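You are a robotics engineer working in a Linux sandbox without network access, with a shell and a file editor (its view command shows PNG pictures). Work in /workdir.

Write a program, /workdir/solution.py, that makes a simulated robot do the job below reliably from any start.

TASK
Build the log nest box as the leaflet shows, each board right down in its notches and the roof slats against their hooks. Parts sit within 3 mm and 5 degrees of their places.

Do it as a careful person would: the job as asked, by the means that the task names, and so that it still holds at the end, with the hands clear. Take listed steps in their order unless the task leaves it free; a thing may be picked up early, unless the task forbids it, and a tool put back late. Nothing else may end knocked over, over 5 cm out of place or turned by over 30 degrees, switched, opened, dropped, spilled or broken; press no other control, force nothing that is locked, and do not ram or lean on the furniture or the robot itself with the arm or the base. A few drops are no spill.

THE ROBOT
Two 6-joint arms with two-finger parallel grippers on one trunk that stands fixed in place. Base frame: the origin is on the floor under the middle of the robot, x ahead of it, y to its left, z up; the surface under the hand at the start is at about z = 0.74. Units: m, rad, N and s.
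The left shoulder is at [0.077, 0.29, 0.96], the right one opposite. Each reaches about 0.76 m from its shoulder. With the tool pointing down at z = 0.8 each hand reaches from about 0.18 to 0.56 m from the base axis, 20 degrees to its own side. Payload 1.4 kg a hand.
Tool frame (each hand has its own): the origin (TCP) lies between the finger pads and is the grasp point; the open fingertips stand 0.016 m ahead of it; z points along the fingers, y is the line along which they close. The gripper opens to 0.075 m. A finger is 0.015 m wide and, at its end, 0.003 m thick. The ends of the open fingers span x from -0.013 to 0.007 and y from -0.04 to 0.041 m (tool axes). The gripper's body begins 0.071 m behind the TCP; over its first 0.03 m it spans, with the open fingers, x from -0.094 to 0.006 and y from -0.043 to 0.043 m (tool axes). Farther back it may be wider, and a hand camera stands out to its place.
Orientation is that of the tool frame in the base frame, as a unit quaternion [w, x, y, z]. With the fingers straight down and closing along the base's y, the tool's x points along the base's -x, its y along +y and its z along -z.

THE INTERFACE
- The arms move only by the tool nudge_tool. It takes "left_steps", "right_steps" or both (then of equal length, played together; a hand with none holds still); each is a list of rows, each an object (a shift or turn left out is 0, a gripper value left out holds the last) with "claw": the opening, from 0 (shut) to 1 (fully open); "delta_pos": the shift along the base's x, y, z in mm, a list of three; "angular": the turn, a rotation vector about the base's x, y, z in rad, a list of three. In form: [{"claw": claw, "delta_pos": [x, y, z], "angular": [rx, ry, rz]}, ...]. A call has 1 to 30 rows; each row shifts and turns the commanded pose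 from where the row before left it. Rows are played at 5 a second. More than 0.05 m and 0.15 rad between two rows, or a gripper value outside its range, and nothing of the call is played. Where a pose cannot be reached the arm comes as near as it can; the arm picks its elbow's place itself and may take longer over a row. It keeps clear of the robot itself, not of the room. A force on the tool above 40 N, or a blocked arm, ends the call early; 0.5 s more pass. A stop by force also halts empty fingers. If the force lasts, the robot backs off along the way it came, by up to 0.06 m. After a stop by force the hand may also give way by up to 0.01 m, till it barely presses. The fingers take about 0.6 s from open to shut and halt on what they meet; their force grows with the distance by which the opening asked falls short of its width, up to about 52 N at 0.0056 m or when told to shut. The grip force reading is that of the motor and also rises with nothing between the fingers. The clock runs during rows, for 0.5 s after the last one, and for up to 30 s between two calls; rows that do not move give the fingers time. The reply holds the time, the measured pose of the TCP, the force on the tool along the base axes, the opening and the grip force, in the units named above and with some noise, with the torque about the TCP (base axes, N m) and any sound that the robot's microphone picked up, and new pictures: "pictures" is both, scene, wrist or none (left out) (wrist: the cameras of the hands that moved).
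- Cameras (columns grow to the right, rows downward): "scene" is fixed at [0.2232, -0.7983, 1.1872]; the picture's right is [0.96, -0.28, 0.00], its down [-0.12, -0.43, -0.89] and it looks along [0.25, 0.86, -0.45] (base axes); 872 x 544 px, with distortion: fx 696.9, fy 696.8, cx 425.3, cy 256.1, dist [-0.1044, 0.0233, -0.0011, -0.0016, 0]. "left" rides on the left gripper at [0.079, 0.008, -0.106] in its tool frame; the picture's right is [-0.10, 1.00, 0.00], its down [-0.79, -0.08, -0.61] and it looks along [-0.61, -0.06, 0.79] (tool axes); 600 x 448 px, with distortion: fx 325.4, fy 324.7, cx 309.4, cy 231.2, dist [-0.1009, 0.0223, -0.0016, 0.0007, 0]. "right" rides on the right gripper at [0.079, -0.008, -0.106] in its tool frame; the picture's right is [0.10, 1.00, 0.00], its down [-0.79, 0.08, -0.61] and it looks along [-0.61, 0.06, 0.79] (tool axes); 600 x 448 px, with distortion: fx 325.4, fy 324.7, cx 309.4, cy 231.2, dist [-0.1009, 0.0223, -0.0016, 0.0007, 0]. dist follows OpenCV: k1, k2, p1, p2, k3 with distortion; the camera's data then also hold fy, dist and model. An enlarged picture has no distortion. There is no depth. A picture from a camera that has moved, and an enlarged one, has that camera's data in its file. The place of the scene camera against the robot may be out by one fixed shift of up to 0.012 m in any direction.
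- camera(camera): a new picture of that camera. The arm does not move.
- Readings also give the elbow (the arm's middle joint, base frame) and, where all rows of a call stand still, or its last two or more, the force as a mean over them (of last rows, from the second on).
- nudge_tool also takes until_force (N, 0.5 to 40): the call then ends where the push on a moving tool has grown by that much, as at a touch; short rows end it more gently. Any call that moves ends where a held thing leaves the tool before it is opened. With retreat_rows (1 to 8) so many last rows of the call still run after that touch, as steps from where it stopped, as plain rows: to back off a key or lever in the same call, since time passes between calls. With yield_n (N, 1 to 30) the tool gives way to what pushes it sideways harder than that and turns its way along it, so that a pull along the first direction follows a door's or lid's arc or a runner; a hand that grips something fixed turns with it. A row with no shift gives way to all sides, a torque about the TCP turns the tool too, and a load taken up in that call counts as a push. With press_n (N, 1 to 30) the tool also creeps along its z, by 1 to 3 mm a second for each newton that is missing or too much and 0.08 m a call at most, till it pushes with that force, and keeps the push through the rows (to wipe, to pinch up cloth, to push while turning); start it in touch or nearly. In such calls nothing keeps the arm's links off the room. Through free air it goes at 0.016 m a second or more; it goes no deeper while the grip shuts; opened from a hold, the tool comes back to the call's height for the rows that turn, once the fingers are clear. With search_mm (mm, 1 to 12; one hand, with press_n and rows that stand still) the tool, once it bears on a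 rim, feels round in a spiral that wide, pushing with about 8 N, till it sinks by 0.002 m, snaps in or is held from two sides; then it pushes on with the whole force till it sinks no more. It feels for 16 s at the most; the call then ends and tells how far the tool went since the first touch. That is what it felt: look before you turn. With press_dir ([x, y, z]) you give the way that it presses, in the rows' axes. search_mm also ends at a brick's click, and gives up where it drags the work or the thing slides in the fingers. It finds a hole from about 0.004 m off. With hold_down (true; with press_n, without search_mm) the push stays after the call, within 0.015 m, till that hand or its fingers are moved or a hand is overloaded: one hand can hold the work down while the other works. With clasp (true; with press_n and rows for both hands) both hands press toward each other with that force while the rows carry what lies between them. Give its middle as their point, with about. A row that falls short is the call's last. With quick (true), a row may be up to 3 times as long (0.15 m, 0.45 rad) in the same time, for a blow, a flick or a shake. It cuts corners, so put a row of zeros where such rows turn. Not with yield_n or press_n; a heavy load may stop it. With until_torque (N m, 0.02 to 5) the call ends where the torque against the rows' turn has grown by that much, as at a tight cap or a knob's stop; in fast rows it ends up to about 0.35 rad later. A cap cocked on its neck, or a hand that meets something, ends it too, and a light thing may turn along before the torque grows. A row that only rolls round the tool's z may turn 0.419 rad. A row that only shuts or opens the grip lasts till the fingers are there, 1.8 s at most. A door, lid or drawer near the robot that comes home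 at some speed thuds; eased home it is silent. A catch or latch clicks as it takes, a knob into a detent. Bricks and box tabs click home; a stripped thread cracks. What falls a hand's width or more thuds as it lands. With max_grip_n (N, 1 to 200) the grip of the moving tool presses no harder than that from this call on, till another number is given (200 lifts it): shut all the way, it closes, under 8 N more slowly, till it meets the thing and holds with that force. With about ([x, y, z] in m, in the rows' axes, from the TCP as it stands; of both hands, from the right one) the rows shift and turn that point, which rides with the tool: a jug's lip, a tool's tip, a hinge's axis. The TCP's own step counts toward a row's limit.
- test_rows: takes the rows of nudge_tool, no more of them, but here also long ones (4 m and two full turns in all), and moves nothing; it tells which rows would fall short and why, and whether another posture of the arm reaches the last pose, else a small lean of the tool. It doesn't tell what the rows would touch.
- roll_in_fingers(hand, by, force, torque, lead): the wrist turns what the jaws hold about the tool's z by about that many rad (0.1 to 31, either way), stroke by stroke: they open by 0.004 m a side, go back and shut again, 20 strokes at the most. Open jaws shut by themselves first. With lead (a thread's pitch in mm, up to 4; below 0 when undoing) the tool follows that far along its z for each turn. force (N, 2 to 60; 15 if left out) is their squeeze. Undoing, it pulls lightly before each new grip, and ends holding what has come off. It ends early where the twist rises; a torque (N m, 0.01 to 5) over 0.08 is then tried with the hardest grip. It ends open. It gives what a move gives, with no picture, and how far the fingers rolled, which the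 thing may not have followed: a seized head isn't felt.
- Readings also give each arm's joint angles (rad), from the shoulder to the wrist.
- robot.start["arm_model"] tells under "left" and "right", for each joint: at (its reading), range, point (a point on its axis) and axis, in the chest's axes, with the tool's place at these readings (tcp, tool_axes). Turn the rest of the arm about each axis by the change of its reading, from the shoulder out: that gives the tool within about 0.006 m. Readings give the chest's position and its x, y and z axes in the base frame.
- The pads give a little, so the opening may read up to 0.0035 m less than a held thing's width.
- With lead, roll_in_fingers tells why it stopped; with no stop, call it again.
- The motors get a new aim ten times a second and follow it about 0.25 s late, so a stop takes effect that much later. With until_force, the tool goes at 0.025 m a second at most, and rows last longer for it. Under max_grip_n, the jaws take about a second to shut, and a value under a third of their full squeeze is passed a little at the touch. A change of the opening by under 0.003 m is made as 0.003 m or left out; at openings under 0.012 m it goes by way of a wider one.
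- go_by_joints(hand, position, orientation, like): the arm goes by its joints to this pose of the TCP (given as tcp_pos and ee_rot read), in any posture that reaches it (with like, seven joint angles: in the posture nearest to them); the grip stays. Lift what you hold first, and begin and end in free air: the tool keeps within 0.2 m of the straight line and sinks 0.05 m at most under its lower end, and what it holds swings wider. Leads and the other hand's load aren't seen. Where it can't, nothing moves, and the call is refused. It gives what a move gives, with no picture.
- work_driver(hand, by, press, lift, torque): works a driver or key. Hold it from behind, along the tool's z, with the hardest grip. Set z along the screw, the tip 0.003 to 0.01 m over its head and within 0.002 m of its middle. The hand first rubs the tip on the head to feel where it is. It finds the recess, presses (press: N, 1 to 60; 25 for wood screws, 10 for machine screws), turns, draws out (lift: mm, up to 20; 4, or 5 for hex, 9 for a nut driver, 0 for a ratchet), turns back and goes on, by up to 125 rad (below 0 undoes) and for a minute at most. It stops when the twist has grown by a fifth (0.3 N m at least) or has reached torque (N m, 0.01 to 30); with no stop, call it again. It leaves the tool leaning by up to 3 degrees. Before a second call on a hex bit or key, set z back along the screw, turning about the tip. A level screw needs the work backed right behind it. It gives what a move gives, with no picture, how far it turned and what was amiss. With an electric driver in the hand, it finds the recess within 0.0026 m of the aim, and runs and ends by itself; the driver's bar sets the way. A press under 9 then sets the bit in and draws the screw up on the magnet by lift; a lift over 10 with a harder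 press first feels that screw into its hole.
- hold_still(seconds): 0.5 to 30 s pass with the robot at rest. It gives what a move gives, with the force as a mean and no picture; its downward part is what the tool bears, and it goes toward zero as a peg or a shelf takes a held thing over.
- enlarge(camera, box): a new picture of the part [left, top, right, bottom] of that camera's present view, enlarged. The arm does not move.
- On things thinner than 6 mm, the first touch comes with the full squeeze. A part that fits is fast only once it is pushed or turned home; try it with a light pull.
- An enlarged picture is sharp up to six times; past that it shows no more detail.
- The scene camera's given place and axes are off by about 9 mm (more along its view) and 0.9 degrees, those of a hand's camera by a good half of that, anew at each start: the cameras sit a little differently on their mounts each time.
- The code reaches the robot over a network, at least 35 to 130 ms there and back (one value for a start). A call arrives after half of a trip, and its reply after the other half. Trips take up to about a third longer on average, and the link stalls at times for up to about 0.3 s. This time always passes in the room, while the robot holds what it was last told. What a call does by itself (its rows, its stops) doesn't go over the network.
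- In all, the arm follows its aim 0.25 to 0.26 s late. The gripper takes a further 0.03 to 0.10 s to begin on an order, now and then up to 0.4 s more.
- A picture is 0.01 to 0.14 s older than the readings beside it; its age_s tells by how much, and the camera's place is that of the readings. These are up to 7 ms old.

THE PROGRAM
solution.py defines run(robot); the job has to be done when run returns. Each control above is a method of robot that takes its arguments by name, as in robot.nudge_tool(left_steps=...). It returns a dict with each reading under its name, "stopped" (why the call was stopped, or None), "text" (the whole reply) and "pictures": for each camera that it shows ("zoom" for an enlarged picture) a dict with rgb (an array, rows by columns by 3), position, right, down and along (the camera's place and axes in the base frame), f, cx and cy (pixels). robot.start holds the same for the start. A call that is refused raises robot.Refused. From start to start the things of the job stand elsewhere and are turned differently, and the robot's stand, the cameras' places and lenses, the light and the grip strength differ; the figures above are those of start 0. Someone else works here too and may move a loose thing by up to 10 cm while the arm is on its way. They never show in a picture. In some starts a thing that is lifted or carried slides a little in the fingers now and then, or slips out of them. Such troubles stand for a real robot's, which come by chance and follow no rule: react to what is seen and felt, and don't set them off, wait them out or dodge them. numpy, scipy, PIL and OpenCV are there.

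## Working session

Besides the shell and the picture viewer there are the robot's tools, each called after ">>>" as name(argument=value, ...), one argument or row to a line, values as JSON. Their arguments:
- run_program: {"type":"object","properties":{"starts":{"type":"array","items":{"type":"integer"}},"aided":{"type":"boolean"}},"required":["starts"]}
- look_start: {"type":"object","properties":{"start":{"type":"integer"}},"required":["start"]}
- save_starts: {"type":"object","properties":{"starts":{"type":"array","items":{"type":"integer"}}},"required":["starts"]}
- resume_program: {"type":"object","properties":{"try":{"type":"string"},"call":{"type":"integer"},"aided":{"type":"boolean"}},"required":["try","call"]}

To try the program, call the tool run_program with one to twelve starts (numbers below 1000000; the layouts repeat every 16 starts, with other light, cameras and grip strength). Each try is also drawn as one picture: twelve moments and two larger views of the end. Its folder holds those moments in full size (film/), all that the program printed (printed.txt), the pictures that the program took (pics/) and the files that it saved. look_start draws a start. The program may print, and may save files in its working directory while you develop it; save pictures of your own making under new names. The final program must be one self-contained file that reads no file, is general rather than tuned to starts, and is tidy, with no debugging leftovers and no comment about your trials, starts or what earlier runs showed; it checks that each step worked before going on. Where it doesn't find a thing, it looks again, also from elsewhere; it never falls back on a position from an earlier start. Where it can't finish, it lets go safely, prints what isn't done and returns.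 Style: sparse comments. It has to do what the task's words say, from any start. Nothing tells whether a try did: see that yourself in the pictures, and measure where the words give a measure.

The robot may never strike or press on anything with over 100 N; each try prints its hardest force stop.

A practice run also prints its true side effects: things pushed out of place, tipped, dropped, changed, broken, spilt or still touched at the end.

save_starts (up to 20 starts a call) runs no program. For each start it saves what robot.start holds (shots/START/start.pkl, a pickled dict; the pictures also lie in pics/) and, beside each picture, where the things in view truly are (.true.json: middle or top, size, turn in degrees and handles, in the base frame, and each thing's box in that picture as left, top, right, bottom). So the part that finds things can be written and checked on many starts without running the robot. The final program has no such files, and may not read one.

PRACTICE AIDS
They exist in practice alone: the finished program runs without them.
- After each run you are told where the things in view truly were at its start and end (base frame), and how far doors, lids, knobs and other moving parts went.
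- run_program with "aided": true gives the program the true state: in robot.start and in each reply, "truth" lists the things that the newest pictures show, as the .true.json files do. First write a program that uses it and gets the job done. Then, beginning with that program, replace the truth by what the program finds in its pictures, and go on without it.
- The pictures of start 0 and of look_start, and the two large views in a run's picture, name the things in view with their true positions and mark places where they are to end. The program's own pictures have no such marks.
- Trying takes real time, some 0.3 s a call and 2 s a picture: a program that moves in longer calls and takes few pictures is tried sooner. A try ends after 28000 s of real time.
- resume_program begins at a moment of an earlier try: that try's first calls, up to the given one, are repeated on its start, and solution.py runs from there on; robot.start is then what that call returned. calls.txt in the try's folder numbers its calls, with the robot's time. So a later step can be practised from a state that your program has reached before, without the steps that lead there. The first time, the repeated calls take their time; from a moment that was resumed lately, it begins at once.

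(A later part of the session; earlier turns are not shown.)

```bash
cd /workdir && cat src/f_bench.py
```

```text
# ---------------------------------------------------------------- finding and following the parts

ON_MAT, ANYHOW = scatter((30, 30, 0.3), (0.25, 0.25, 15)), scatter((30, 30, 8), (6, 6, 15))

CELL, CORNER, SPAN = 0.005, np.array([0.1, -0.45]), (120, 180)
CELLS = np.c_[CORNER + CELL * (np.indices(SPAN).reshape(2, -1).T + 0.5), np.full(np.prod(SPAN), MAT)]


def covered(area, shape, poses):
    points = np.kron([[1], [1.06]], shape.skin) @ poses[:, :2, :3].transpose(0, 2, 1) + poses[:, None, :2, 3]
    return area[tuple(((points - CORNER) / CELL).astype(int).clip(0, np.subtract(SPAN, 1)).T)].mean(0)


class Bench:
    """The parts that have been seen, kept up to date from the hands' cameras."""

    def __init__(self, robot):
        self.belief = Belief()
        self.arms = [Arm(robot, side, self.belief) for side in ("left", "right")]
        self.votes, self.site, self.last_lost = np.zeros(len(CELLS)), np.eye(4), None

    @property
    def parts(self):
        return [t for t in self.belief.sizes if isinstance(t, Body) and t.shape in KIT]

    def other(self, arm):
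        return self.arms[arm is self.arms[0]]

    def surroundings(self, view):
        return self.parts + [self.other(view.camera.parent).hand]

    def attach(self, part, parent, local, covariance):
        """From now on the part rides on this parent, or on nothing."""
        self.belief.drop(part)
        part.parent, part.local = parent, local
        self.belief.add(part, covariance)
        self.belief.refresh()

    def family(self, body):
        return [body] + [p for p in self.parts if p.parent is body]

    def fit(self, view, bodies, others):
        """Fits camera and bodies to the picture without yet believing it; returns their covariance."""
        means, covariance, _ = self.belief.prior([view.camera] + bodies)
        return solve(view, bodies, others, means, covariance)

    def align(self, view, bodies, others, move_camera):
        """A coarse search, for when the bodies may show many pixels from where they are expected."""
        edges = Edges(view, bodies, others)
        if not len(edges.owner):
            return
        lead = bodies[np.bincount(edges.owner, edges.weight).argmax()]
        covariance = self.belief.between(lead, view.camera)
        reach = np.sqrt(np.trace(covariance[:3, :3]) + 0.003 * np.trace(covariance[3:, 3:]))
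        if reach * view.f / norm(lead.T[:3, 3] - view.eye) > 4:
            motion = likeliest_motion(edges, lead.T, covariance)
            riding = [p for p in self.parts if p.parent is view.camera.parent]
            for thing in [view.camera] + riding if move_camera else bodies:
                thing.T = (inv(motion) if move_camera else motion) @ thing.T

    def see_fingers(self, view):
        """Finds where the camera really sits on its hand."""
        hand, arm = view.hand, view.camera.parent
        fingers, view.hand = self.belief.add(Body(hand, arm.T, arm), scatter(0.3, 0.1)), None
        self.align(view, [fingers], [], True)
        covariance = self.fit(view, [fingers], [])
        if Edges(view, [fingers]).agreement()[0] > 0.5:
            self.belief.absorb([view.camera, fingers], covariance)
        self.belief.drop(fingers)
        self.belief.refresh()
        view.hand = hand

    def follow(self, view):
        """Fits the known parts to a picture. Returns those it confirms and those it contradicts."""
        parts, others, doubted = self.parts, self.surroundings(view), []
        due = Edges(view, parts, others).tally()[0] if parts else []
        seen = [p for p, d in zip(parts, due) if d > 4]
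        while seen:
            self.belief.refresh()
            fixed = [p for p in seen if not isinstance(p.parent, Arm)]
            for group in [fixed] + [[p] for p in seen if p not in fixed or p.parent and self.belief.spread(p) > 0.003]:
                if group:
                    self.align(view, group, others, group is fixed)
            covariance = self.fit(view, seen, others)
            leads = [p.parent if p.buried else p for p in seen]
            due, shown = np.array(Edges(view, seen, others).tally()) @ [[a is b for a in leads] for b in leads]
            if DEBUG: VERBOSE and DEBUG('  follow', *['%s %.0f/%.0f' % (p.shape.name[-5:], s, d) for p, d, s in zip(seen, due, shown)])
            poor = [s < 0.35 * d or s < 0.6 * d and purity(view, self.family(p), others) < 0.35 for p, d, s in zip(leads, due, shown)]
            if not any(poor):
                self.belief.absorb([view.camera] + seen, covariance)
                for part, gain in zip(seen, shown - 0.5 * due):
                    part.trust = min(part.trust + gain, 100)
                break
            doubted += [p for p, bad, d in zip(leads, poor, due) if bad and d > 15]
            seen = [p for p, bad in zip(seen, poor) if not bad]
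        self.belief.refresh()
        return seen, list(dict.fromkeys(doubted))

    def refind(self, view, part):
        """Looks for a part near where it was thought to be, then farther off."""
        family, others, before = self.family(part), self.surroundings(view), self.belief.P.copy()
        if isinstance(part.parent, Arm):
            spreads = [scatter((k, 0.5, k), (1, 1.5 * k, 1)) for k in (5, 12)]
        elif part.shape is FLOOR:
            spreads = [scatter((k, k, 0.1), (0.1, 0.1, 6)) for k in (8, 35)]
        else:
            spreads = [scatter(7, 6)]
        for spread in spreads:
            self.belief.blur(part, spread)
            self.align(view, family, others, False)
            covariance = self.fit(view, family, others)
            due, shown = np.sum(Edges(view, family, others).tally(), 1)
            if DEBUG: DEBUG('  refind', part.shape.name, part.T, shown, due)
            if shown > 0.6 * due + 3 and purity(view, family, others) > 0.5:
                self.belief.absorb([view.camera] + family, covariance)
                return True
            self.belief.P = before.copy()
            self.belief.refresh()
        return False

    def rate(self, view, body, others):
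        """How far the picture speaks for a fitted body; nothing if it speaks against it."""
        edges = Edges(view, [body], others)
        (whole, ends), pure = edges.agreement(), purity(view, [body], others)
        if DEBUG: VERBOSE and DEBUG('  rate', body.shape.name, body.T, whole, ends, pure, edges.weight.sum())
        return (whole * pure - 0.4) * edges.weight.sum() * (whole > 0.6 and ends > 0.42 and pure > 0.7), whole * pure

    def try_out(self, view, shape, T, rest):
        """Fits a guessed part, on the mat if that will do, else at any height. Keeps it if the picture bears it out."""
        flat, trials = level(*T[:2, 3], MAT, heading(T @ inv(rest))) @ rest, []
        rivals = [p for p in self.parts if overlap(Body(shape, T), p)]
        others = [p for p in self.parts if p not in rivals]
        if any(p.shape is shape or p.parent for p in rivals):
            return False
        for covariance, handicap in ((ON_MAT, 1.0), (ANYHOW, 0.85)):
            body = self.belief.add(Body(shape, flat), covariance)
            body.T = T
            self.fit(view, [body], others)
            fitted = self.fit(view, [body], others)
            rating, share = self.rate(view, body, others)
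            rivals = [p for p in self.parts if p is not body and overlap(body, p)]
            if rating > sum(p.trust for p in rivals) and not any(p.parent for p in rivals):
                trials.append((rating * handicap, covariance, body.T, view.camera.T, fitted, rivals))
            self.belief.drop(body)
            self.belief.refresh()
            if not 0.25 < share < 0.8:
                break
        if trials:
            rating, covariance, T, camera, fitted, rivals = max(trials, key=lambda t: t[0])
            body = self.belief.add(Body(shape, flat), covariance)
            body.T, body.trust, view.camera.T = T, rating, camera
            self.belief.absorb([view.camera, body], fitted)
            if DEBUG: DEBUG('found', shape.name, body.T, rating, len(rivals))
            for rival in rivals:
                self.forget(rival)
        return bool(trials)

    def forget(self, part):
        if DEBUG: DEBUG('lost', part.shape.name, part.T)
        self.last_lost = part.T[:3, 3]
        for body in self.family(part):
            self.belief.drop(body)

    def unexplained(self, view, segment):
        """The tones beside a straight edge, unless known parts or the hand account for it."""
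        across = np.diff(segment, axis=0)[0, ::-1] * [1, -1]
        pixels = np.linspace(*segment, 7)[1:-1, None] + np.outer((-3, 3), across / norm(across))
        hit = cast(view.eye, view.rays(pixels.reshape(-1, 2)), self.parts + view.riders)[1].reshape(5, 2) >= 0
        return np.median(view.lookup(pixels), 0)[hit.mean(0) < 0.5] if hit.any(1).mean() < 0.7 else np.zeros((0, 3))

    def guesses(self, view, shapes):
        """Likely poses of parts on the straight edges that no known part explains, best first."""
        found, slides = [], np.arange(-0.066, 0.067, 0.003)
        for segment in view.segments:
            spot = view.ground(view.rays(segment.mean(0)), MAT + 0.02)
            if not (0.1 < spot[0] < 0.75 and abs(spot[1]) < 0.65) or norm(spot - view.eye) > 0.6:
                continue
            tones = self.unexplained(view, segment)
            for shape, rest in [(s, rest) for s in shapes if s.like(tones).any() for rest in s.rests]:
                for T, along in resting_guesses(view, segment, shape, rest, MAT):
                    moves = np.outer(slides, along)[:, None]
                    cover = view.patches[shape][view.halved(apply(T, shape.skin[::3]) + moves)].mean(1)
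                    if cover.max() > 0.55:
                        edges = Edges(view, [Body(shape, T)], spacing=9.0)
                        scores = edges.scores(edges.points() + moves) * cover * (edges.weight.sum() > 10)
                        T = pose(moves[scores.argmax(), 0]) @ T
                        if view.frames(shape, T):
                            found.append((scores.max(), shape, T, rest, segment))
        return sorted(found, key=lambda g: -g[0])

    def discover(self, view, shapes):
        """Adds the parts of these shapes that the picture shows and that are not known yet."""
        camera, failed = view.camera.T, []
        for score, shape, T, rest, segment in self.guesses(view, shapes):
            if score < 0.12 or len(failed) > 12:
                break
            again = any(r is rest and norm(T[:3, 3] - p) < 0.012 for r, p in failed)
            if again or not len(self.unexplained(view, segment)):
                continue
            if not self.try_out(view, shape, T, rest):
                failed.append((rest, T[:3, 3]))
            elif norm(rotvec(view.camera.T @ inv(camera))) > DEG:
                return self.discover(view, shapes)

    def missing(self):
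        return [s for s in KIT if sum(p.shape is s and p.trust > 15 for p in self.parts) < s.count]

    def prune(self):
        """Forgets what was barely seen, and the least trusted of a kind that there are too many of."""
        for shape in KIT:
            ranked = sorted((p for p in self.parts if p.shape is shape), key=lambda p: (not p.parent, -p.trust))
            for rank, part in enumerate(ranked):
                if not part.parent and (rank >= shape.count or part.trust < 15):
                    self.forget(part)

    def chart(self, view):
        """Notes where the picture shows bare mat."""
        pixels, depth = view.project(CELLS)
        shown = np.flatnonzero(view.inside(pixels) & (depth > 0) & (np.linalg.norm(CELLS - view.eye, axis=1) < 0.45))
        shown = shown[cast(view.eye, CELLS[shown] - view.eye, self.surroundings(view) + view.riders)[1] < 0]
        if len(shown):
            patch = view.lookup(pixels[shown][:, None] + 3.0 * (np.indices((3, 3)).reshape(2, -1).T - 1)) @ SHADE
            bare = np.all(np.abs(patch.mean(1)) < [0.9, 0.035, 0.035], 1) & (np.ptp(patch[..., 0], axis=1) < 0.14)
            weight = np.minimum((0.3 / depth[shown]) ** 2, 3)
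            self.votes[shown] = self.votes[shown] * 0.85 ** weight + np.where(bare, weight, -weight)

    def bare(self, part, poses):
        """The share of a part's outline that would be over bare mat at each of these poses."""
        away = part.shape.distance(apply(inv(part.T), CELLS + 0.005 * Z)).reshape(SPAN) + (part.T[2, 2] < math.cos(DEG))
        free = (self.votes.reshape(SPAN) > 0) | (away < 0.002)
        free |= (cv2.morphologyEx(free.astype(np.uint8), cv2.MORPH_CLOSE, np.ones((3, 3))) > 0) & (away < 0.012)
        return covered(free, part.shape, poses)

    def on_mat(self, part, poses):
        """The same for the mat with its racks."""
        mat = cv2.morphologyEx((self.votes > 0).reshape(SPAN).astype(np.uint8), cv2.MORPH_OPEN, np.ones((2, 2)))
        if mat.any():
            cv2.fillConvexPoly(mat, cv2.convexHull(cv2.findNonZero(mat)), 1)
        return covered(mat, part.shape, poses)

    def look(self, arm, search=False, fingers=False):
        """Takes a picture and brings all up to date. Returns the parts that it confirms."""
        view = arm.view()
        if fingers:
            self.see_fingers(view)
        seen, doubted = self.follow(view)
        for part in doubted:
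            if part in self.parts and self.refind(view, part):
                seen += self.family(part)
            elif part.parent or len(self.family(part)) > 1:
                part.doubts += 1
            else:
                self.forget(part)
                search = True
        for part in seen:
            part.doubts = 0
        if search:
            self.discover(view, KIT if fingers else self.missing())
        self.chart(view)
        return seen
```

```bash
cd /workdir && cat src/g_plan.py
```

```text
# ---------------------------------------------------------------- the house, and ways to take hold of its parts

Slot = collections.namedtuple("Slot", "shape local stage spare", defaults=[0.0])
Grasp = collections.namedtuple("Grasp", "tool width opening cost")
Hold = collections.namedtuple("Hold", "arm grasp twin")

LEANS = {0: 0.1, -10: 0.0, -20: 0.1, -30: 0.4, -38: 0.9, 10: 0.5, 20: 1.0, 30: 1.6}
HOVER, HANDOVER, HOPELESS = 0.045, 6.0, 40.0


def make_slots():
    """Where the parts belong on the floor, in the leaflet's order."""
    slots = []
    for k in range(5):
        board = shift(y=52 * MM, z=(34.8 + 20 * k) * MM)
        slots += [Slot(BOARD, turn(Z * (90 * (k + 1) + side) * DEG) @ board, k) for side in (0, 180)]
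    slots += [Slot(GABLE, shift(y=side * MM, z=115 * MM), 5) for side in (52, -52)]
    for stage, up, spare in ((6, 19, 3.5), (7, 57, 7)):
        slat = shift(72 * MM, 0, 132 * MM) @ turn(Y * 35 * DEG) @ shift(-up * MM) @ turn(Z * 90 * DEG)
        slots += [Slot(SLAT, turn(Z * side * DEG) @ slat, stage, spare * MM) for side in (0, 180)]
    return slots + [Slot(RIDGE, shift(z=159.8 * MM) @ turn(Z * 90 * DEG), 8)]


def make_grasps(width, places, margins, rolls=(0,), yaws=(0,), leans=LEANS, cost=0.0, rank=0.2):
    """Grasps with the fingertips at (x, y, z) mm, in a part's axes rolled about its length, at various leans of the hand."""
    tip = shift(-1.5 * MM, 0, -16 * MM)
    return [Grasp(turn(X * roll * DEG) @ pose(np.array(place) * MM) @ turn(Z * yaw * DEG) @ DOWN @ turn(Y * lean * DEG) @ tip,
                  width * MM, min(width + margin, 75) * MM, cost + LEANS[lean] + rank * k + (margins[0] - margin) * 0.08)
            for (k, place), margin, roll, yaw, lean in itertools.product(enumerate(places), margins, rolls, yaws, leans)]


def make_pickups():
    """Grasps that are good only for lifting a part, however it lies, and passing it to the other hand."""
    pick, both = functools.partial(make_grasps, cost=0.5, rank=0), (0, 180)
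    ears = [(x, y, -3) for y in (17, -21) for x in (65.25, -65.25)]
    ends = functools.partial(make_grasps, leans=(-30, -38), cost=0.5, rank=0)
    return {
        FLOOR: [],
        BOARD: (ends(12, [(-56, 0, -5)], (22,)) + pick(39.5, [(x, 0, -4) for x in (36, -36, 65, -65)], (18, 10), [-90])
                + pick(13.5, ears[:2], (9,), [-90], [90], (0, 10, 20, 30), cost=1.5)
                + pick(13.5, ears[2:], (9,), [-90], [90], (-20, -30, -38), cost=1.5)),
        GABLE: ends(12, [(-52, 0, 13)], (22,)) + pick(62.8, [(9, -31.4, -4), (-9, -31.4, -4)], (12,), [-90], both),
        SLAT: ends(38, [(-56, 0, -1)], (18, 9)) + pick(38, [(x, 0, -8) for x in (40, -40, 62, -62)], (18, 9), [180]),
        RIDGE: (ends(42, [(-56, 0, 24)], (18,)) + pick(12.5, [(x, -31, 10) for x in (40, -40, 62, -62)], (16,), [-90], both)
                + pick(12, [(36, 0, -16), (-36, 0, -16)], (20,), [180])),
    }


SLOTS = make_slots()
GRASPS = {
    FLOOR: make_grasps(12, [(x, y, 17.5) for x in (-15, 10) for y in (52, -52)], (20,)),
    BOARD: make_grasps(12, [(-15, 0, -3), (0, 0, -3), (-30, 0, -3), (15, 0, -3)], (22,)),
    GABLE: make_grasps(12, [(-27, 0, 20), (24, 0, 20), (-38, 0, 16)], (22,)),
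    SLAT: make_grasps(38, [(-15, 0, -1.5), (0, 0, -1.5), (-32, 0, -1.5), (15, 0, -1.5)], (18, 9)),
    RIDGE: make_grasps(42, [(-15, 0, 24.5), (0, 0, 24.5), (-32, 0, 24.5), (20, 0, 24.5)], (18, 9)),
}
PICKUPS = {shape: GRASPS[shape] + more for shape, more in make_pickups().items()}


def tool_poses(shape, T, grasps):
    """The tool's pose for every twin pose of a part and every grasp."""
    return T[..., None, None, :, :] @ shape.twins[:, None] @ np.array([g.tool for g in grasps])


def raised(T, height):
    """Tool poses backed off as nearly upward as the fingers can slide along what lies between them."""
    away = Z - T[..., :3, 1] * T[..., 2:3, 1]
    T = T.copy()
    T[..., :3, 3] += height * away / (np.linalg.norm(away, axis=-1, keepdims=True) + 1e-9)
    return T


def backed(T, way):
    return T @ shift(z=-way)


def lowest(shape, poses):
    return (poses[..., 2, :3] @ shape.corners.T).min(-1) + poses[..., 2, 3]


def overreach(shape, poses):
    """How far a shape goes into the space behind the mat, where the leaflet leans."""
    return np.maximum(-lowest(shape, turn(Y * 63 * DEG) @ shift(-0.57, 0, -MAT) @ poses), 0)


def room_for(arm, hand, tools, obstacles):
    """How far the hand and the forearm stay from the obstacles at each of these poses."""
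    room, forearm = clearance(hand, tools, obstacles), arm.chain.forearm(tools)
    for body in obstacles:
        points = apply(inv(body.T), forearm.reshape(-1, 3))
        room = np.minimum(room, body.shape.distance(points).reshape(forearm.shape[:2]).min(0) - 0.04)
    # The robot guards its trunk by its readings, not by where the hand truly is.
    return np.minimum(room, clearance(hand, arm.chain.forward(arm.joints_for(tools)[0]), [Body(TRUNK, np.eye(4))]))


def strain(arm, tools, least=0.003):
    """What it costs the arm to come down to each of these tool poses, for all that its reach says."""
    slack = np.minimum(arm.slack(tools), arm.slack(raised(tools, HOVER)) + 0.002)
    cost = 40 * np.maximum(0.025 - slack, 0) + arm.reluctance(tools)
    return np.where((slack > least) & (tools[..., 2, 2] < -0.5), cost, np.inf)


def crowding(arm, gap, tools, obstacles, ground=MAT):
    """The same for the room around the hand."""
    hand, way = make_hand(round(gap / MM)), np.concatenate([raised(tools, h) for h in (0, 0.02, HOVER)])
    room = room_for(arm, hand, way, obstacles).reshape(3, -1).min(0)
    cost = 120 * np.maximum(0.012 - room, 0) + 30 * overreach(hand, tools)
    return np.where((room > 0.003) & (lowest(hand, tools) > ground - 0.002), cost, np.inf)


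def reach_costs(arm, shape, T, table=GRASPS, least=0.003):
    return np.array([g.cost for g in table[shape]]) + strain(arm, tool_poses(shape, T, table[shape]), least)


def grasp_costs(arm, shape, T, obstacles, table=GRASPS):
    """What each twin pose and grasp of a part at T costs this arm."""
    costs, tools = reach_costs(arm, shape, T, table), tool_poses(shape, T, table[shape])
    openings = np.array([g.opening for g in table[shape]])
    for gap in set(openings):
        which = np.isfinite(costs) & (openings == gap)
        if which.any():
            costs[which] += crowding(arm, gap, tools[which], obstacles, min(lowest(shape, T), MAT))
    return costs


def transfer_costs(picks, places):
    """The cost of bringing each part to each slot, from each arm's costs by grasp at both ends."""
    direct = [(a[:, None, :b.shape[-1]] + b[..., None, :, :]).min(-1) for a, b in zip(picks, places)]
    passed = np.min(picks, (0, -1))[:, None] + np.min(places, (0, -1))[..., None, :] + HANDOVER
    return np.minimum(np.min(direct + [passed], 0), HOPELESS)


def site_costs(arms, sites, parts):
    """How awkward the building would be with the floor at each of these sites."""
    total = np.zeros(len(sites))
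    for shape in (BOARD, GABLE, SLAT, RIDGE):
        some = [p for p in parts if p.shape is shape]
        if not some:
            continue
        slots = sites[:, None] @ np.array([s.local for s in SLOTS if s.shape is shape])
        picks = [np.array([grasp_costs(arm, shape, p.T, [], PICKUPS).min(0) for p in some]) for arm in arms]
        chunks = np.array_split(slots, 1 + len(slots) // 40)
        places = [np.concatenate([reach_costs(arm, shape, c, least=0.008).min(-2) for c in chunks]) for arm in arms]
        total += [c[linear_sum_assignment(c)].sum() for c in transfer_costs(picks, places)]
        total += HOPELESS * np.isinf(np.min(places, (0, 3))).sum(1)
        for part in some:
            points = apply(part.T, np.outer((-0.05, 0, 0.05), X))[None] - sites[:, None, :3, 3]
            room = np.linalg.norm(np.maximum(np.abs(points @ sites[:, :3, :2]) - FLOOR.high[:2], 0), axis=2).min(1)
            total += 8 * (np.maximum((0.045 if shape is BOARD else 0.075) - room, 0) / 0.025) ** 2
    return total


def find_meeting(giver, taker, shape, local, wishes, obstacles):
    """Where one hand can pass a part that it holds at `local` to the other: the cost, its pose there, and the new hold."""
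    grasps, costs = GRASPS[shape], np.tile(wishes, (len(shape.twins), 1))
    meets, usable = tool_poses(shape, local, grasps), np.isfinite(costs)
    hand = make_hand(round(grasps[0].opening / MM))
    theirs = [Body(make_hand(round(giver.gap / MM) + 15), backed(np.eye(4), way)) for way in (0, HOVER)]
    apart = np.min([clearance(hand, backed(meets[usable], way), theirs) for way in (0, HOVER)], 0)
    costs[usable] += np.where(apart > 0.018, 200 * (0.03 - apart), np.inf)

    spots = RANDOM.uniform([0.3, -0.12, 0.92], [0.48, 0.12, 1.1], (6000, 3))
    poses = pose(spots, Rotation.from_quat(RANDOM.standard_normal((len(spots), 4))).as_matrix())
    poses = poses[giver.slack(poses) > 0.025]
    options = []
    for twin, g in zip(*np.unravel_index(np.argsort(costs, None)[:24], costs.shape)):
        ends = [(giver, poses), (taker, poses @ meets[twin, g])]
        slack = np.min([arm.slack(backed(T, way)) for arm, T in ends for way in (0, HOVER)], 0)
        total = costs[twin, g] + 25 * np.maximum(0.07 - slack, 0) + sum(T[:, 2, 2] + 1 + arm.reluctance(T) for arm, T in ends)
        options += [(total[k], twin, g, k) for k in np.flatnonzero((slack > 0.025) & np.isfinite(total))]
    for cost, twin, g, k in sorted(options)[:150]:
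        mine, yours = (np.array([T, backed(T, 2 * HOVER)]) for T in (poses[k], poses[k] @ meets[twin, g]))
        room = [room_for(giver, hand, mine, obstacles + taker.bodies(yours[0])[1:]), clearance(shape, mine @ local, obstacles),
                room_for(taker, hand, yours, obstacles + giver.bodies(mine[0])[1:])]
        if np.min(room) > 0.025 and lowest(hand, np.r_[mine, yours]).min() > MAT + 0.08:
            return cost, poses[k], Hold(taker, grasps[g], shape.twins[twin])
    return np.inf, None, None


def find_vantage(arm, spot, distance, obstacles):
    """A tool pose from which the camera looks steeply down on a spot, past the fingers, and its cost."""
    angles, ranges = RANDOM.uniform([-math.pi, 0, -math.pi], [math.pi, 0.8, math.pi], (3000, 3)), RANDOM.uniform(1, 1.5, 3000)
    R = Rotation.from_euler("ZYZ", angles).as_matrix() @ DOWN[:3, :3]
    tools = pose(spot - distance * ranges[:, None] * R[:, :, 2], R) @ turn(X * -18 * DEG) @ inv(arm.camera.local)
    costs = 2 * angles[:, 1] ** 2 + 2 * (ranges - 1) + 0.15 * np.linalg.norm(arm.chain.inverse(tools) - arm.q, axis=1)
    hand = make_hand(75)
    usable = np.flatnonzero((arm.slack(tools) > 0.012) & (lowest(hand, tools) > MAT + 0.1) & (overreach(hand, tools) == 0))
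    usable = usable[np.argsort(costs[usable])[:80]]
    usable = usable[room_for(arm, hand, tools[usable], obstacles) > 0.025] if len(usable) else usable
    return (costs[usable[0]], tools[usable[0]]) if len(usable) else (np.inf, None)


def find_route(arm, goal, hand, obstacles, tries=0):
    """Stations on a short way to the goal that keeps the hand and what it holds clear of everything."""
    def room(poses):
        space, low = room_for(arm, hand, poses, obstacles), lowest(hand, poses)
        if arm.held:
            carried = poses @ arm.held.local
            space = np.minimum(space, clearance(arm.held.shape, carried, obstacles))
            low = np.minimum(low, lowest(arm.held.shape, carried))
        return space, low

    def clear(i, j):
        poses = arm.chain.forward(np.linspace(joints[i], joints[j], 2 + int(lengths[i, j] * 2.5)))
        gone = np.linalg.norm((poses[:, None] - ends)[..., :2, :] @ [0.06, 0, 0, 1], axis=2)
        space, low = room(poses)
        return (np.all(space > np.minimum(0.022, (end_space - 0.002 + 0.3 * gone).min(1)))
                and np.all(low > np.minimum(MAT + 0.07, (end_low - 0.004 + 0.5 * gone).min(1))))

    ends = np.array([arm.T, goal])
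    end_space, end_low = room(ends)
    nodes = [away(T, way) for T in ends for way in (0.03, 0.06, 0.1) for away in (raised, backed)]
    for share, lift, pull, tilt in RANDOM.uniform([-0.6, 0.02, -0.03, -0.1], [1.6, 0.2, 0.12, 0.6], (160 + 100 * tries, 4)):
        T = arm.chain.forward(np.clip([1 - share, share], 0, 1) @ arm.chain.inverse(ends))
        out = (T[:3, 3] - arm.chain.point[0]) * [1, 1, 0]
        jitter = tries * RANDOM.standard_normal(6) * [0.015, 0.015, 0.015, 0.08, 0.08, 0.15]
        nodes.append(nudged(T, np.r_[lift * Z - pull * out / norm(out), tilt * np.cross(out, Z) / norm(out)] + jitter))
    nodes = np.array(nodes)
    nodes = np.concatenate([ends, nodes[arm.slack(nodes, 0.002) > 0.004]])
    nodes = nodes[room(nodes)[0] >= min(0.02, end_space.min())][:76]
    joints = arm.chain.inverse(nodes)
    lengths = 1 + np.linalg.norm((joints[:, None] - joints) * [10, 9, 8, 6, 6, 5], axis=2)
    checked = set()
    for _ in range(300):
        before = shortest_path(lengths, indices=1, return_predecessors=True)[1]
        if before[0] < 0:
            break
        path = [0]
        while path[-1] != 1:
            path.append(before[path[-1]])
        blocked = next((leg for leg in zip(path, path[1:]) if leg not in checked and (checked.add(leg) or not clear(*leg))), None)
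        if blocked is None:
            return nodes[path[1:]]
        lengths[blocked] = lengths[blocked[::-1]] = np.inf
    if tries < 4:
        return find_route(arm, goal, hand, obstacles, tries + 1)
    raise Slipped(f"no clear way for the {arm.side} hand")
```

```bash
cd /workdir && cat src/h_build.py
```

```text
# ---------------------------------------------------------------- the job

ENTRY, PATIENCE = 0.027, 14
LOOKOUTS = [(0.30, 0.12, 0.97, -25, 0), (0.42, 0.16, 0.97, -40, -10), (0.44, 0.36, 0.97, 20, -10), (0.26, 0.36, 0.97, 0, 0)]
REST = (0.22, 0.5, 0.97, 45, 0)
SPOTS = [np.array([x, y, MAT]) for x in (0.27, 0.42, 0.57) for y in np.arange(-0.42, 0.43, 0.14)]
NEARBY = np.array(list(itertools.product(np.arange(-3, 4) * 0.7 * MM, repeat=2)))


def stance(arm, x, y, z, yaw, lean):
    return level(x, arm.sign * y, z, arm.sign * yaw * DEG) @ DOWN @ turn(Y * lean * DEG)


def misfit(part, slot):
    """How a part on the floor is off its slot, in the slot's axes, and the twin pose that it is nearest to."""
    errors = [difference(inv(slot.local) @ part.local @ twin, np.eye(4)) for twin in part.shape.twins]
    k = np.argmin([norm(e[3:]) for e in errors])
    return errors[k], part.shape.twins[k]


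def sits(part, slot):
    error = misfit(part, slot)[0]
    return part.fitted and part.shape is slot.shape and norm(error[:3]) < 0.006 and norm(error[3:]) < 5 * DEG


@contextlib.contextmanager
def attempt(arm, tool):
    """Makes the arm reluctant to go for this tool pose again if what follows fails."""
    try:
        yield
    except Slipped:
        arm.setbacks.append(tool)
        raise


class Builder:
    def __init__(self, robot):
        self.robot, self.bench = robot, Bench(robot)
        self.arms, self.belief, self.look = self.bench.arms, self.bench.belief, self.bench.look

    @property
    def floor(self):
        return max((p for p in self.bench.parts if p.shape is FLOOR), key=lambda p: p.trust, default=None)

    def sitting(self, slot):
        return next((p for p in self.bench.family(self.floor)[1:] if sits(p, slot)), None) if self.floor else None

    def open_slots(self):
        return [slot for slot in SLOTS if not self.sitting(slot)]

    def loose(self):
        placed = [self.sitting(slot) for slot in SLOTS]
        return [p for p in self.bench.parts if p.shape is not FLOOR and p not in placed and p.trust > 15]

    def obstacles(self, *apart):
        return [p for p in self.bench.parts if not isinstance(p.parent, Arm) and p not in apart]

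    def walls(self):
        return [self.floor] + [p for p in self.bench.family(self.floor) if p.fitted and p.shape is not SLAT]

    def coming(self, shape, stages=9):
        """What will have been added to the house, within so many stages, before a part of this shape has its turn."""
        slots = list(itertools.takewhile(lambda s: s.shape is not shape, self.open_slots())) if self.floor else []
        return [Body(s.shape, self.floor.T @ s.local) for s in slots if s.stage < slots[0].stage + stages and shape is not FLOOR]

    # ------------------------------------------------------------ going and looking

    def travel(self, arm, goal, gap=None):
        hand, other = make_hand(round(max(arm.gap, gap or 0) / MM)), self.bench.other(arm)
        obstacles = self.obstacles() + other.bodies(other.T) + [other.held] * bool(other.held)
        stopped = arm.move(*find_route(arm, goal, hand, obstacles), gap=gap)
        if arm.held:
            self.belief.blur(arm.held, scatter((2, 0.1, 2), (0.3, 3, 0.2)))
            self.check_hold(arm)
        if stopped:
            raise Slipped(f"the {arm.side} arm was stopped: {stopped}")

    def park(self, arm):
        if norm(arm.T[:3, 3] - stance(arm, *REST)[:3, 3]) > 0.03:
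            self.travel(arm, stance(arm, *REST))

    def survey(self):
        for arm in self.arms:
            self.look(arm, fingers=True)
        for arm in self.arms:
            self.park(self.bench.other(arm))
            for lookout in LOOKOUTS:
                with contextlib.suppress(Slipped):
                    self.travel(arm, stance(arm, *lookout))
                self.look(arm, search=True, fingers=True)
        self.bench.prune()
        self.bench.last_lost = np.array([0.6, 0, MAT])
        if DEBUG: DEBUG('survey', *[s.name for s in self.bench.missing()])

    def inspect(self, spot):
        """Looks at a spot from close by with the hand that is better placed for it."""
        for distance in (0.23, 0.33):
            views = [find_vantage(arm, spot, distance, self.obstacles()) + (arm,) for arm in self.arms]
            _, tool, arm = min(views, key=lambda v: v[0] + 3 * bool(v[2].held))
            if DEBUG: DEBUG('inspect', spot / MM, arm.side, tool)
            if tool is not None:
                self.park(self.bench.other(arm))
                self.travel(arm, tool, None if arm.held else 0.075)
                self.look(arm, search=True)
                return

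    def search(self):
        """Looks over the table until no part is missing, beginning where one was lost."""
        first, self.bench.last_lost = self.bench.last_lost, None
        spots = SPOTS if first is None else [np.r_[first[:2], MAT]] + sorted(SPOTS, key=lambda s: norm(s - first))
        for spot in spots:
            if not self.bench.missing():
                break
            self.inspect(spot)
        self.bench.prune()
        self.bench.last_lost = None

    # ------------------------------------------------------------ taking and letting go

    def check_hold(self, arm):
        if arm.gap < arm.width - 0.005:
            part, arm.held = arm.held, None
            self.bench.forget(part)
            raise Slipped(f"a {part.shape.name} slipped out of the {arm.side} hand")

    def grasp(self, hold, part, away):
        """Goes to a part, looks at it once more, and shuts the fingers on it."""
        arm, grasp, twin = hold
        planned = part.T @ twin @ grasp.tool
        with attempt(arm, planned):
            self.travel(arm, away(planned, HOVER), grasp.opening)
        seen = self.look(arm)
        tool = part.T @ twin @ grasp.tool
        if DEBUG: DEBUG('take', arm.side, part.shape.name, part.T, 'tool', tool, 'moved', difference(tool, planned)[:3] / MM)
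        with attempt(arm, tool):
            if part not in seen:
                raise Slipped(f"the {part.shape.name} is not where it was")
        if norm(difference(tool, planned)[:3]) > 0.012:
            raise Slipped(f"the {part.shape.name} has moved")
        with attempt(arm, tool):
            arm.glide(away(tool, 0.03), away(tool, -0.001))
            if arm.miss(tool) > 0.002 or part.shape is SLAT or part.T[2, 2] < 0.9:
                arm.allow_for_lag(0.8, 1)
                arm.glide(tool)
            error = difference(inv(arm.T) @ part.T @ twin, inv(grasp.tool))
            if arm.miss(tool) < 0.005:
                arm.grip(0)
            if DEBUG: DEBUG('  gap', arm.gap / MM, error[:3] / MM, error[3:] / DEG)
            if not -0.004 < arm.gap - grasp.width < 0.003:
                arm.grip(grasp.opening)
                arm.glide(away(tool, HOVER))
                raise Slipped(f"the fingers missed the {part.shape.name}")
        local = nudged(inv(grasp.tool), error * [1, 0, 1, 0.3, 1, 0])
        self.bench.attach(part, arm, local, scatter((1.5, 0.3, 1.5), (1, 1.5, 0.4)))
        arm.held, arm.width, part.doubts, part.fitted = part, arm.gap, 0, False

    def take(self, hold, part):
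        self.park(self.bench.other(hold.arm))
        self.grasp(hold, part, raised)
        hold.arm.glide(raised(hold.arm.T, HOVER + 0.002))
        self.check_hold(hold.arm)

    def hand_over(self, giver, wishes):
        part, taker = giver.held, self.bench.other(giver)
        self.look(giver)
        _, tool, hold = find_meeting(giver, taker, part.shape, part.local, wishes, self.obstacles())
        if hold is None:
            raise Slipped(f"the hands cannot pass the {part.shape.name}")
        with attempt(giver, tool):
            self.travel(giver, tool)
            self.look(giver)
            self.grasp(hold, part, backed)
        giver.held = None
        giver.grip(giver.width + 0.009)
        giver.glide(backed(giver.T, 1.5 * HOVER))
        self.belief.blur(part, scatter((2, 0.1, 2), (0.3, 3, 0.2)))
        self.park(giver)

    def release(self, arm, parent, margin, covariance):
        part, arm.held = arm.held, None
        self.bench.attach(part, parent, inv(parent.T) @ part.T if parent else part.T, covariance)
        arm.grip(arm.width + margin)
        arm.glide(raised(arm.T, HOVER))
        return part

    def set_down(self, arm, T):
        """Stands what the hand holds on the mat."""
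        with attempt(arm, T @ inv(arm.held.local)):
            self.travel(arm, raised(T @ inv(arm.held.local), HOVER))
        self.look(arm)
        tool = T @ inv(arm.held.local)
        arm.glide(raised(tool, 0.015))
        arm.glide(raised(tool, -0.003), step=0.006)
        self.check_hold(arm)
        part = self.release(arm, None, 0.016, scatter((4, 4, 2), (1.5, 1.5, 2)))
        self.look(arm)
        if DEBUG: DEBUG('set down', part.T, T)

    def put_aside(self, arm, urge=4):
        """Lays what the hand holds on a free part of the mat, with some urge to be within reach of the other hand."""
        part, other, obstacles = arm.held, self.bench.other(arm), self.obstacles() + self.coming(arm.held.shape)
        sites = sites_on_mat(np.arange(0.27, 0.5, 0.025), np.arange(-0.3, 0.31, 0.025), np.arange(0, 360, 20))
        poses = (sites[:, None, None] @ np.array(part.shape.rests)[:, None] @ part.shape.twins).reshape(-1, 4, 4)
        tools = poses @ inv(part.local)
        costs = strain(arm, tools, 0.008) + 4 * (tools[:, 2, 2] + 1) + 5 * np.abs(poses[:, 1, 3])
        poses, tools, costs = (a[np.isfinite(costs)] for a in (poses, tools, costs))
        costs += 25 * (1 - self.bench.bare(part, poses)) + 25 * (1 - self.bench.on_mat(part, poses))
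        some = np.flatnonzero(clearance(part.shape, poses, obstacles) > 0.015)
        some = some[np.argsort(costs[some])]
        some, options = np.r_[some[:300], RANDOM.permutation(some[300:])[:600]], []
        if len(some):
            costs[some] += crowding(arm, arm.width + 0.02, tools[some], obstacles)
            theirs = reach_costs(other, part.shape, poses[some], PICKUPS).min((1, 2))
            options = [(costs[k] + min(grasp_costs(other, part.shape, poses[k], obstacles, PICKUPS).min(), urge), k)
                       for k in some[np.argsort(costs[some] + np.minimum(theirs, urge))[:30]]]
        if not options or np.isinf(min(options)[0]):
            raise Slipped(f"there is no room to lay the {part.shape.name} down")
        self.set_down(arm, poses[min(options)[1]])

    def site_floor(self):
        """Moves the floor to where both arms can build on it, unless it lies well enough."""
        floor = self.floor
        sites = sites_on_mat(np.arange(0.27, 0.5, 0.01), np.arange(-0.12, 0.13, 0.01), np.arange(0, 180, 7.5))
        clutter = 1500 * (1 - np.concatenate([self.bench.bare(floor, some) for some in np.array_split(sites, 20)]))
        some = np.argsort(clutter + RANDOM.uniform(0, 3, len(sites)))[:400]
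        some = some[clearance(FLOOR, sites[some], self.obstacles(floor)) > 0.008]
        sites = np.concatenate([[floor.T], sites[some]])
        picks = [grasp_costs(arm, FLOOR, floor.T, self.obstacles(floor)) for arm in self.arms]
        places = [reach_costs(arm, FLOOR, sites) for arm in self.arms]
        ways = np.array([a[:, None] + b[:, None] for a, b in zip(picks, places)]).swapaxes(0, 1)
        askew = floor.T[2, 2] < math.cos(1.3 * DEG)
        costs = site_costs(self.arms, sites, self.loose()) + np.r_[20 * askew, 4 + clutter[some] + 0.5 * ways[1:].min((1, 2, 3, 4))]
        best = costs.argmin()
        if DEBUG: DEBUG('sites', len(sites), floor.T, costs[0], sites[best], costs[best])
        if best:
            a, pick, place, g = np.unravel_index(ways[best].argmin(), ways[best].shape)
            self.take(Hold(self.arms[a], GRASPS[FLOOR][g], FLOOR.twins[pick]), floor)
            self.set_down(self.arms[a], sites[best] @ FLOOR.twins[place])
        self.bench.site = sites[best] @ FLOOR.twins[place] if best else floor.T

    # ------------------------------------------------------------ fitting parts into the house

    def supports(self, slot):
        """The two parts that a slot's part rests on, each with the slot that it sits in."""
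        return [(self.sitting(s), s) for s in SLOTS if s.stage == min(slot.stage - 1, 5) and self.sitting(s)]

    def seat(self, slot):
        """The slot's pose, following the play in the notches of the parts under it."""
        moved = np.zeros((2, 3))
        for part, below in self.supports(slot):
            end = int((inv(slot.local) @ below.local)[0, 3] > 0)
            joint = np.array([0.104 * end - 0.052, 0, -0.015 * (slot.shape is BOARD)])
            moved[end] = apply(inv(slot.local) @ part.local @ misfit(part, below)[1] @ inv(below.local) @ slot.local, joint) - joint
        along, across = moved.mean(0)[:2] * [0.4 if slot.shape is SLAT else 1, 1]
        return self.floor.T @ slot.local @ level(along, across, 0, (moved[1, 1] - moved[0, 1]) / 0.104)

    def look_after_touch(self, arm, slot):
        self.belief.blur(self.floor, scatter((1, 1, 0), (0, 0, 0.5)))
        for part, _ in self.supports(slot):
            self.belief.blur(part, spun(part.local) @ scatter((0.3, 0.4, 0.2), (0.8, 0.1, 0.2)) @ spun(part.local).T)
        if arm.held:
            self.check_hold(arm)
            self.belief.blur(arm.held, scatter((1, 0.1, 1), (0.3, 1.5, 0.2)))
        floor = self.floor
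        self.look(arm)
        if floor is not self.floor:
            raise Slipped("the floor is not where it was")

    def verify(self, part, slot):
        """Marks a part as fitted if it lies in its seat; looks again from elsewhere before saying that it does not."""
        for again in range(3):
            if again:
                self.belief.blur(part, scatter(2.5, 2))
                self.inspect(part.T[:3, 3] + RANDOM.uniform(-0.03, 0.03, 3))
            off = difference(inv(self.seat(slot)) @ part.T @ misfit(part, slot)[1], np.eye(4)) + [0, 0, 1.5 * MM, 0, 0, 0]
            if DEBUG: again and DEBUG('  again', off[:3] / MM, off[3:] / DEG, part.doubts)
            part.fitted = not part.doubts and bool(np.all(np.abs(off) < [0.003, 0.0025, 0.0037, 4 * DEG, 2 * DEG, 2 * DEG]))
            if part.fitted:
                return
        raise Slipped(f"the {part.shape.name} does not sit right")

    def placing_costs(self, arm, slot):
        """For each twin pose of the held part."""
        tools = self.floor.T @ slot.local @ arm.held.shape.twins @ inv(arm.held.local)
        return strain(arm, tools, -0.003) + np.minimum(crowding(arm, arm.width + 0.009, tools, self.walls()), 10)

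    def place(self, arm, slot):
        part, floor = arm.held, self.floor
        twin = part.shape.twins[self.placing_costs(arm, slot).argmin()]

        def seat():
            return self.seat(slot) @ shift(y=slot.spare) @ twin @ shift(0.4 * MM)

        def tool(height, aside=(0, 0)):
            return raised(seat() @ shift(*aside) @ inv(part.local), height)

        with attempt(arm, tool(0)):
            self.travel(arm, tool(HOVER))
            self.look(arm)
            if floor is self.floor and not floor.doubts and not part.doubts:
                arm.glide(tool(ENTRY))
            seen = self.look(arm)
            self.check_hold(arm)
            if DEBUG: self.floor and DEBUG('  entry', part in seen, floor in seen, 'off', difference(inv(seat()) @ part.T, np.eye(4))[:3] / MM)
            if part not in seen or floor.doubts or floor is not self.floor:
                raise Slipped(f"the {part.shape.name} or the house is not where it should be")
            arm.allow_for_lag(0.6)
            arm.glide(tool(ENTRY - 0.005), tool(-0.007), step=0.008)
            misses = []
            while True:
                self.look_after_touch(arm, slot)
                off = difference(inv(seat()) @ part.T, np.eye(4))
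                if DEBUG: DEBUG('  down', off[:3] / MM, off[3:] / DEG, 'play', (inv(floor.T @ slot.local) @ self.seat(slot))[:2, 3] / MM)
                if off[2] + 0.05 * abs(off[4]) < 0.003:
                    break
                misses.append(off[:2])
                if len(misses) > 10:
                    arm.glide(tool(HOVER))
                    raise Slipped(f"the {part.shape.name} would not go down")
                aside = min(NEARBY, key=lambda a: (norm(a) / 0.0015) ** 2 + sum(2.5 * 0.5 ** (norm(a - m) / MM) ** 2 for m in misses))
                arm.allow_for_lag(0.9)
                above = tool(off[2] + 0.05 * abs(off[4]) + 0.009, aside)
                arm.glide(above, above, above, tool(-0.007, aside), step=0.008)
        lean = (part.T - floor.T @ slot.local)[:3, 3] * [1, 1, 0]
        if part.shape is not SLAT and norm(lean) > 0.0008:
            if DEBUG: DEBUG('  square', lean @ (floor.T @ slot.local)[:3, :3] / MM)
            arm.trim = np.zeros(6)
            upright = raised(pose(-lean * (1 + 0.003 / norm(lean))) @ arm.T, 0.0)
            arm.glide(upright, upright)
        self.release(arm, floor, 0.009 if part.shape is SLAT else 0.016, scatter(1.2, 1.2))
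        if part.shape is SLAT:
            part.local = nudged(part.local, np.r_[-(slot.spare + off[1] * twin[1, 1]) * slot.local[:3, 1], 0, 0, 0])
            self.belief.blur(part, spun(slot.local) @ scatter((0, 3, 0), 0) @ spun(slot.local).T)
        self.look_after_touch(arm, slot)
        if DEBUG: DEBUG('  placed', misfit(part, slot)[0][:3] / MM, misfit(part, slot)[0][3:] / DEG, part.doubts, floor.T)
        self.verify(part, slot)
        for lower, _ in self.supports(slot):
            lower.buried = True

    def choose(self, slots):
        """The next slot to fill, the part for it, and each arm's costs of picking and placing it."""
        slots = [s for s in slots if s.shape is slots[0].shape]
        shape, stage, floor = slots[0].shape, slots[0].stage, self.floor
        parts = [p for p in self.loose() if p.shape is shape]
        picks = [np.array([grasp_costs(arm, shape, p.T, self.obstacles(p), PICKUPS) for p in parts]) for arm in self.arms]
        places = [np.array([grasp_costs(arm, shape, floor.T @ s.local, self.walls()) if s.stage == stage
                            else reach_costs(arm, shape, floor.T @ s.local) for s in slots]) for arm in self.arms]
        near = np.array([max(0.4 - norm(p.T[:2, 3] - floor.T[:2, 3]), 0) + 9 * (p.parent is floor) for p in parts])
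        costs = transfer_costs([c.min(1) for c in picks], [c.min(1) for c in places])
        pairs = zip(*linear_sum_assignment(costs + np.outer(near, [2 * s.stage - 20 for s in slots])))
        pairs = [(i, j) for i, j in pairs if slots[j].stage == stage and costs[i, j] < HOPELESS]
        if not pairs:
            self.inspect(RANDOM.choice(parts).T[:3, 3])
            raise Slipped(f"no {shape.name} can be brought to its place")
        i, j = max(pairs, key=lambda pair: near[pair[0]])
        if DEBUG: DEBUG('choose', shape.name, stage, costs[i, j])
        return slots[j], parts[i], [c[i] for c in picks], [c[j].min(0) for c in places]

    def fill(self, slot, part, picks, places):
        """Brings a part to its slot with one hand, by way of the other hand, or at first only to where that one can reach it."""
        grasps, picks, count = PICKUPS[part.shape], np.array(picks), len(GRASPS[part.shape])
        wishes = np.minimum(places[::-1], [g.cost + 2 * HANDOVER for g in GRASPS[part.shape]])
        costs = picks + 2 * HANDOVER
        costs[..., :count] = np.minimum(costs[..., :count], picks[..., :count] + np.array(places)[:, None])
        costs[..., count:] = np.inf
        for a, twin, g in zip(*np.unravel_index(np.argsort(np.where(np.isinf(costs), picks, np.inf), None)[:16], costs.shape)):
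            if g >= count and picks[a, twin, g] + HANDOVER < costs.min():
                meeting = find_meeting(self.arms[a], self.arms[1 - a], part.shape, inv(grasps[g].tool), wishes[a], self.obstacles(part))
                costs[a, twin, g] = picks[a, twin, g] + HANDOVER + 0.5 * meeting[0]
        a, twin, g = np.unravel_index(costs.argmin(), costs.shape)
        if np.isinf(costs.min()):
            raise Slipped(f"neither hand can take the {part.shape.name}")
        arm = self.arms[a]
        self.take(Hold(arm, grasps[g], part.shape.twins[twin]), part)
        if g >= count:
            self.hand_over(arm, wishes[a])
            arm = self.bench.other(arm)
        if g >= count or np.isfinite(places[a][g]):
            self.deliver(arm, [slot])
        else:
            self.put_aside(arm, HOPELESS if np.isinf(places[a].min()) else 4)

    def deliver(self, arm, slots):
        """Fits the held part into one of these slots if the hand can, else lays it down."""
        self.park(self.bench.other(arm))
        costs = [self.placing_costs(arm, s).min() if s.shape is arm.held.shape else np.inf for s in slots]
        if min(costs, default=np.inf) < 9:
            self.place(arm, slots[np.argmin(costs)])
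        else:
            self.put_aside(arm)

    def rescue(self):
        """Moves a part that the growing house is about to put out of reach. Returns whether there was one."""
        for part in self.loose():
            coming = self.coming(part.shape, 1)
            if coming and norm(part.T[:2, 3] - self.floor.T[:2, 3]) < 0.24:
                now, later = ([grasp_costs(arm, part.shape, part.T, self.obstacles(part) + more, PICKUPS) for arm in self.arms]
                              for more in ([], coming))
                if np.min(later) > max(np.min(now) + 0.5, 3.2):
                    if DEBUG: DEBUG('rescue', part.shape.name, np.min(now))
                    a, twin, g = np.unravel_index(np.argmin(now), np.shape(now))
                    self.take(Hold(self.arms[a], PICKUPS[part.shape][g], part.shape.twins[twin]), part)
                    self.put_aside(self.arms[a])
                    return True
        return False

    def step(self):
        holding, slots = [arm for arm in self.arms if arm.held], self.open_slots()
        doubted = [p for p in self.obstacles() if p.doubts and not p.buried]
        if doubted:
            self.inspect(self.bench.family(doubted[0])[-1].T[:3, 3])
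            if doubted[0].doubts > 3 and doubted[0].parent:
                self.bench.forget(doubted[0])
        elif holding:
            self.deliver(holding[0], [s for s in slots if s.stage == slots[0].stage and self.floor])
        elif self.bench.last_lost is not None or not slots:
            self.search()
        elif not self.floor or not any(p.shape is slots[0].shape for p in self.loose()):
            self.search()
            if not self.floor or not any(p.shape is slots[0].shape for p in self.loose()):
                raise Slipped(f"no {slots[0].shape.name if self.floor else FLOOR.name} was found")
        elif len(slots) == len(SLOTS) and norm(difference(self.floor.T, self.bench.site) * [1, 1, 1, 0.5, 0.5, 0.05]) > 0.012:
            self.site_floor()
        elif not self.rescue():
            self.fill(*self.choose(slots))

    def whole(self):
        """Whether every part is in its place, once the house has been looked over from two sides."""
        for side in (-1, 1):
            if not self.open_slots():
                self.inspect(apply(self.floor.T, [0.03 * side, 0, 0.15]))
        if DEBUG: self.open_slots() or DEBUG('end', *[misfit(self.sitting(s), s)[0][:3] / MM for s in SLOTS[10:]])
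        return not self.open_slots() and not any(p.doubts for p in self.bench.family(self.floor) if not p.buried)

    def build(self):
        """Works on until the house is whole, or until many steps in a row have not brought it further."""
        fewest, patience = len(SLOTS), PATIENCE
        while patience:
            patience -= 1
            try:
                if self.whole():
                    return
                self.step()
            except (Slipped, self.robot.Refused) as trouble:
                if DEBUG: DEBUG('TROUBLE', trouble)
                print(trouble)
            if len(self.open_slots()) < fewest:
                fewest, patience = len(self.open_slots()), PATIENCE

    def wind_up(self):
        """Lays down what is still held, takes the hands away and tells what is left undone."""
        for arm in sorted(self.arms, key=lambda a: bool(a.held)):
            for action in [self.put_aside] * 3 + [self.park] * 2:
                with contextlib.suppress(Slipped, self.robot.Refused):
                    if arm.held or action == self.park:
                        action(arm)
        left = collections.Counter(slot.shape.name for slot in self.open_slots())
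        print("Not in place: " + ", ".join(f"{n} {name}" for name, n in left.items()) if left else "The nest box is built.")


def run(robot):
    builder = Builder(robot)
    try:
        builder.survey()
        builder.build()
    finally:
        builder.wind_up()
```

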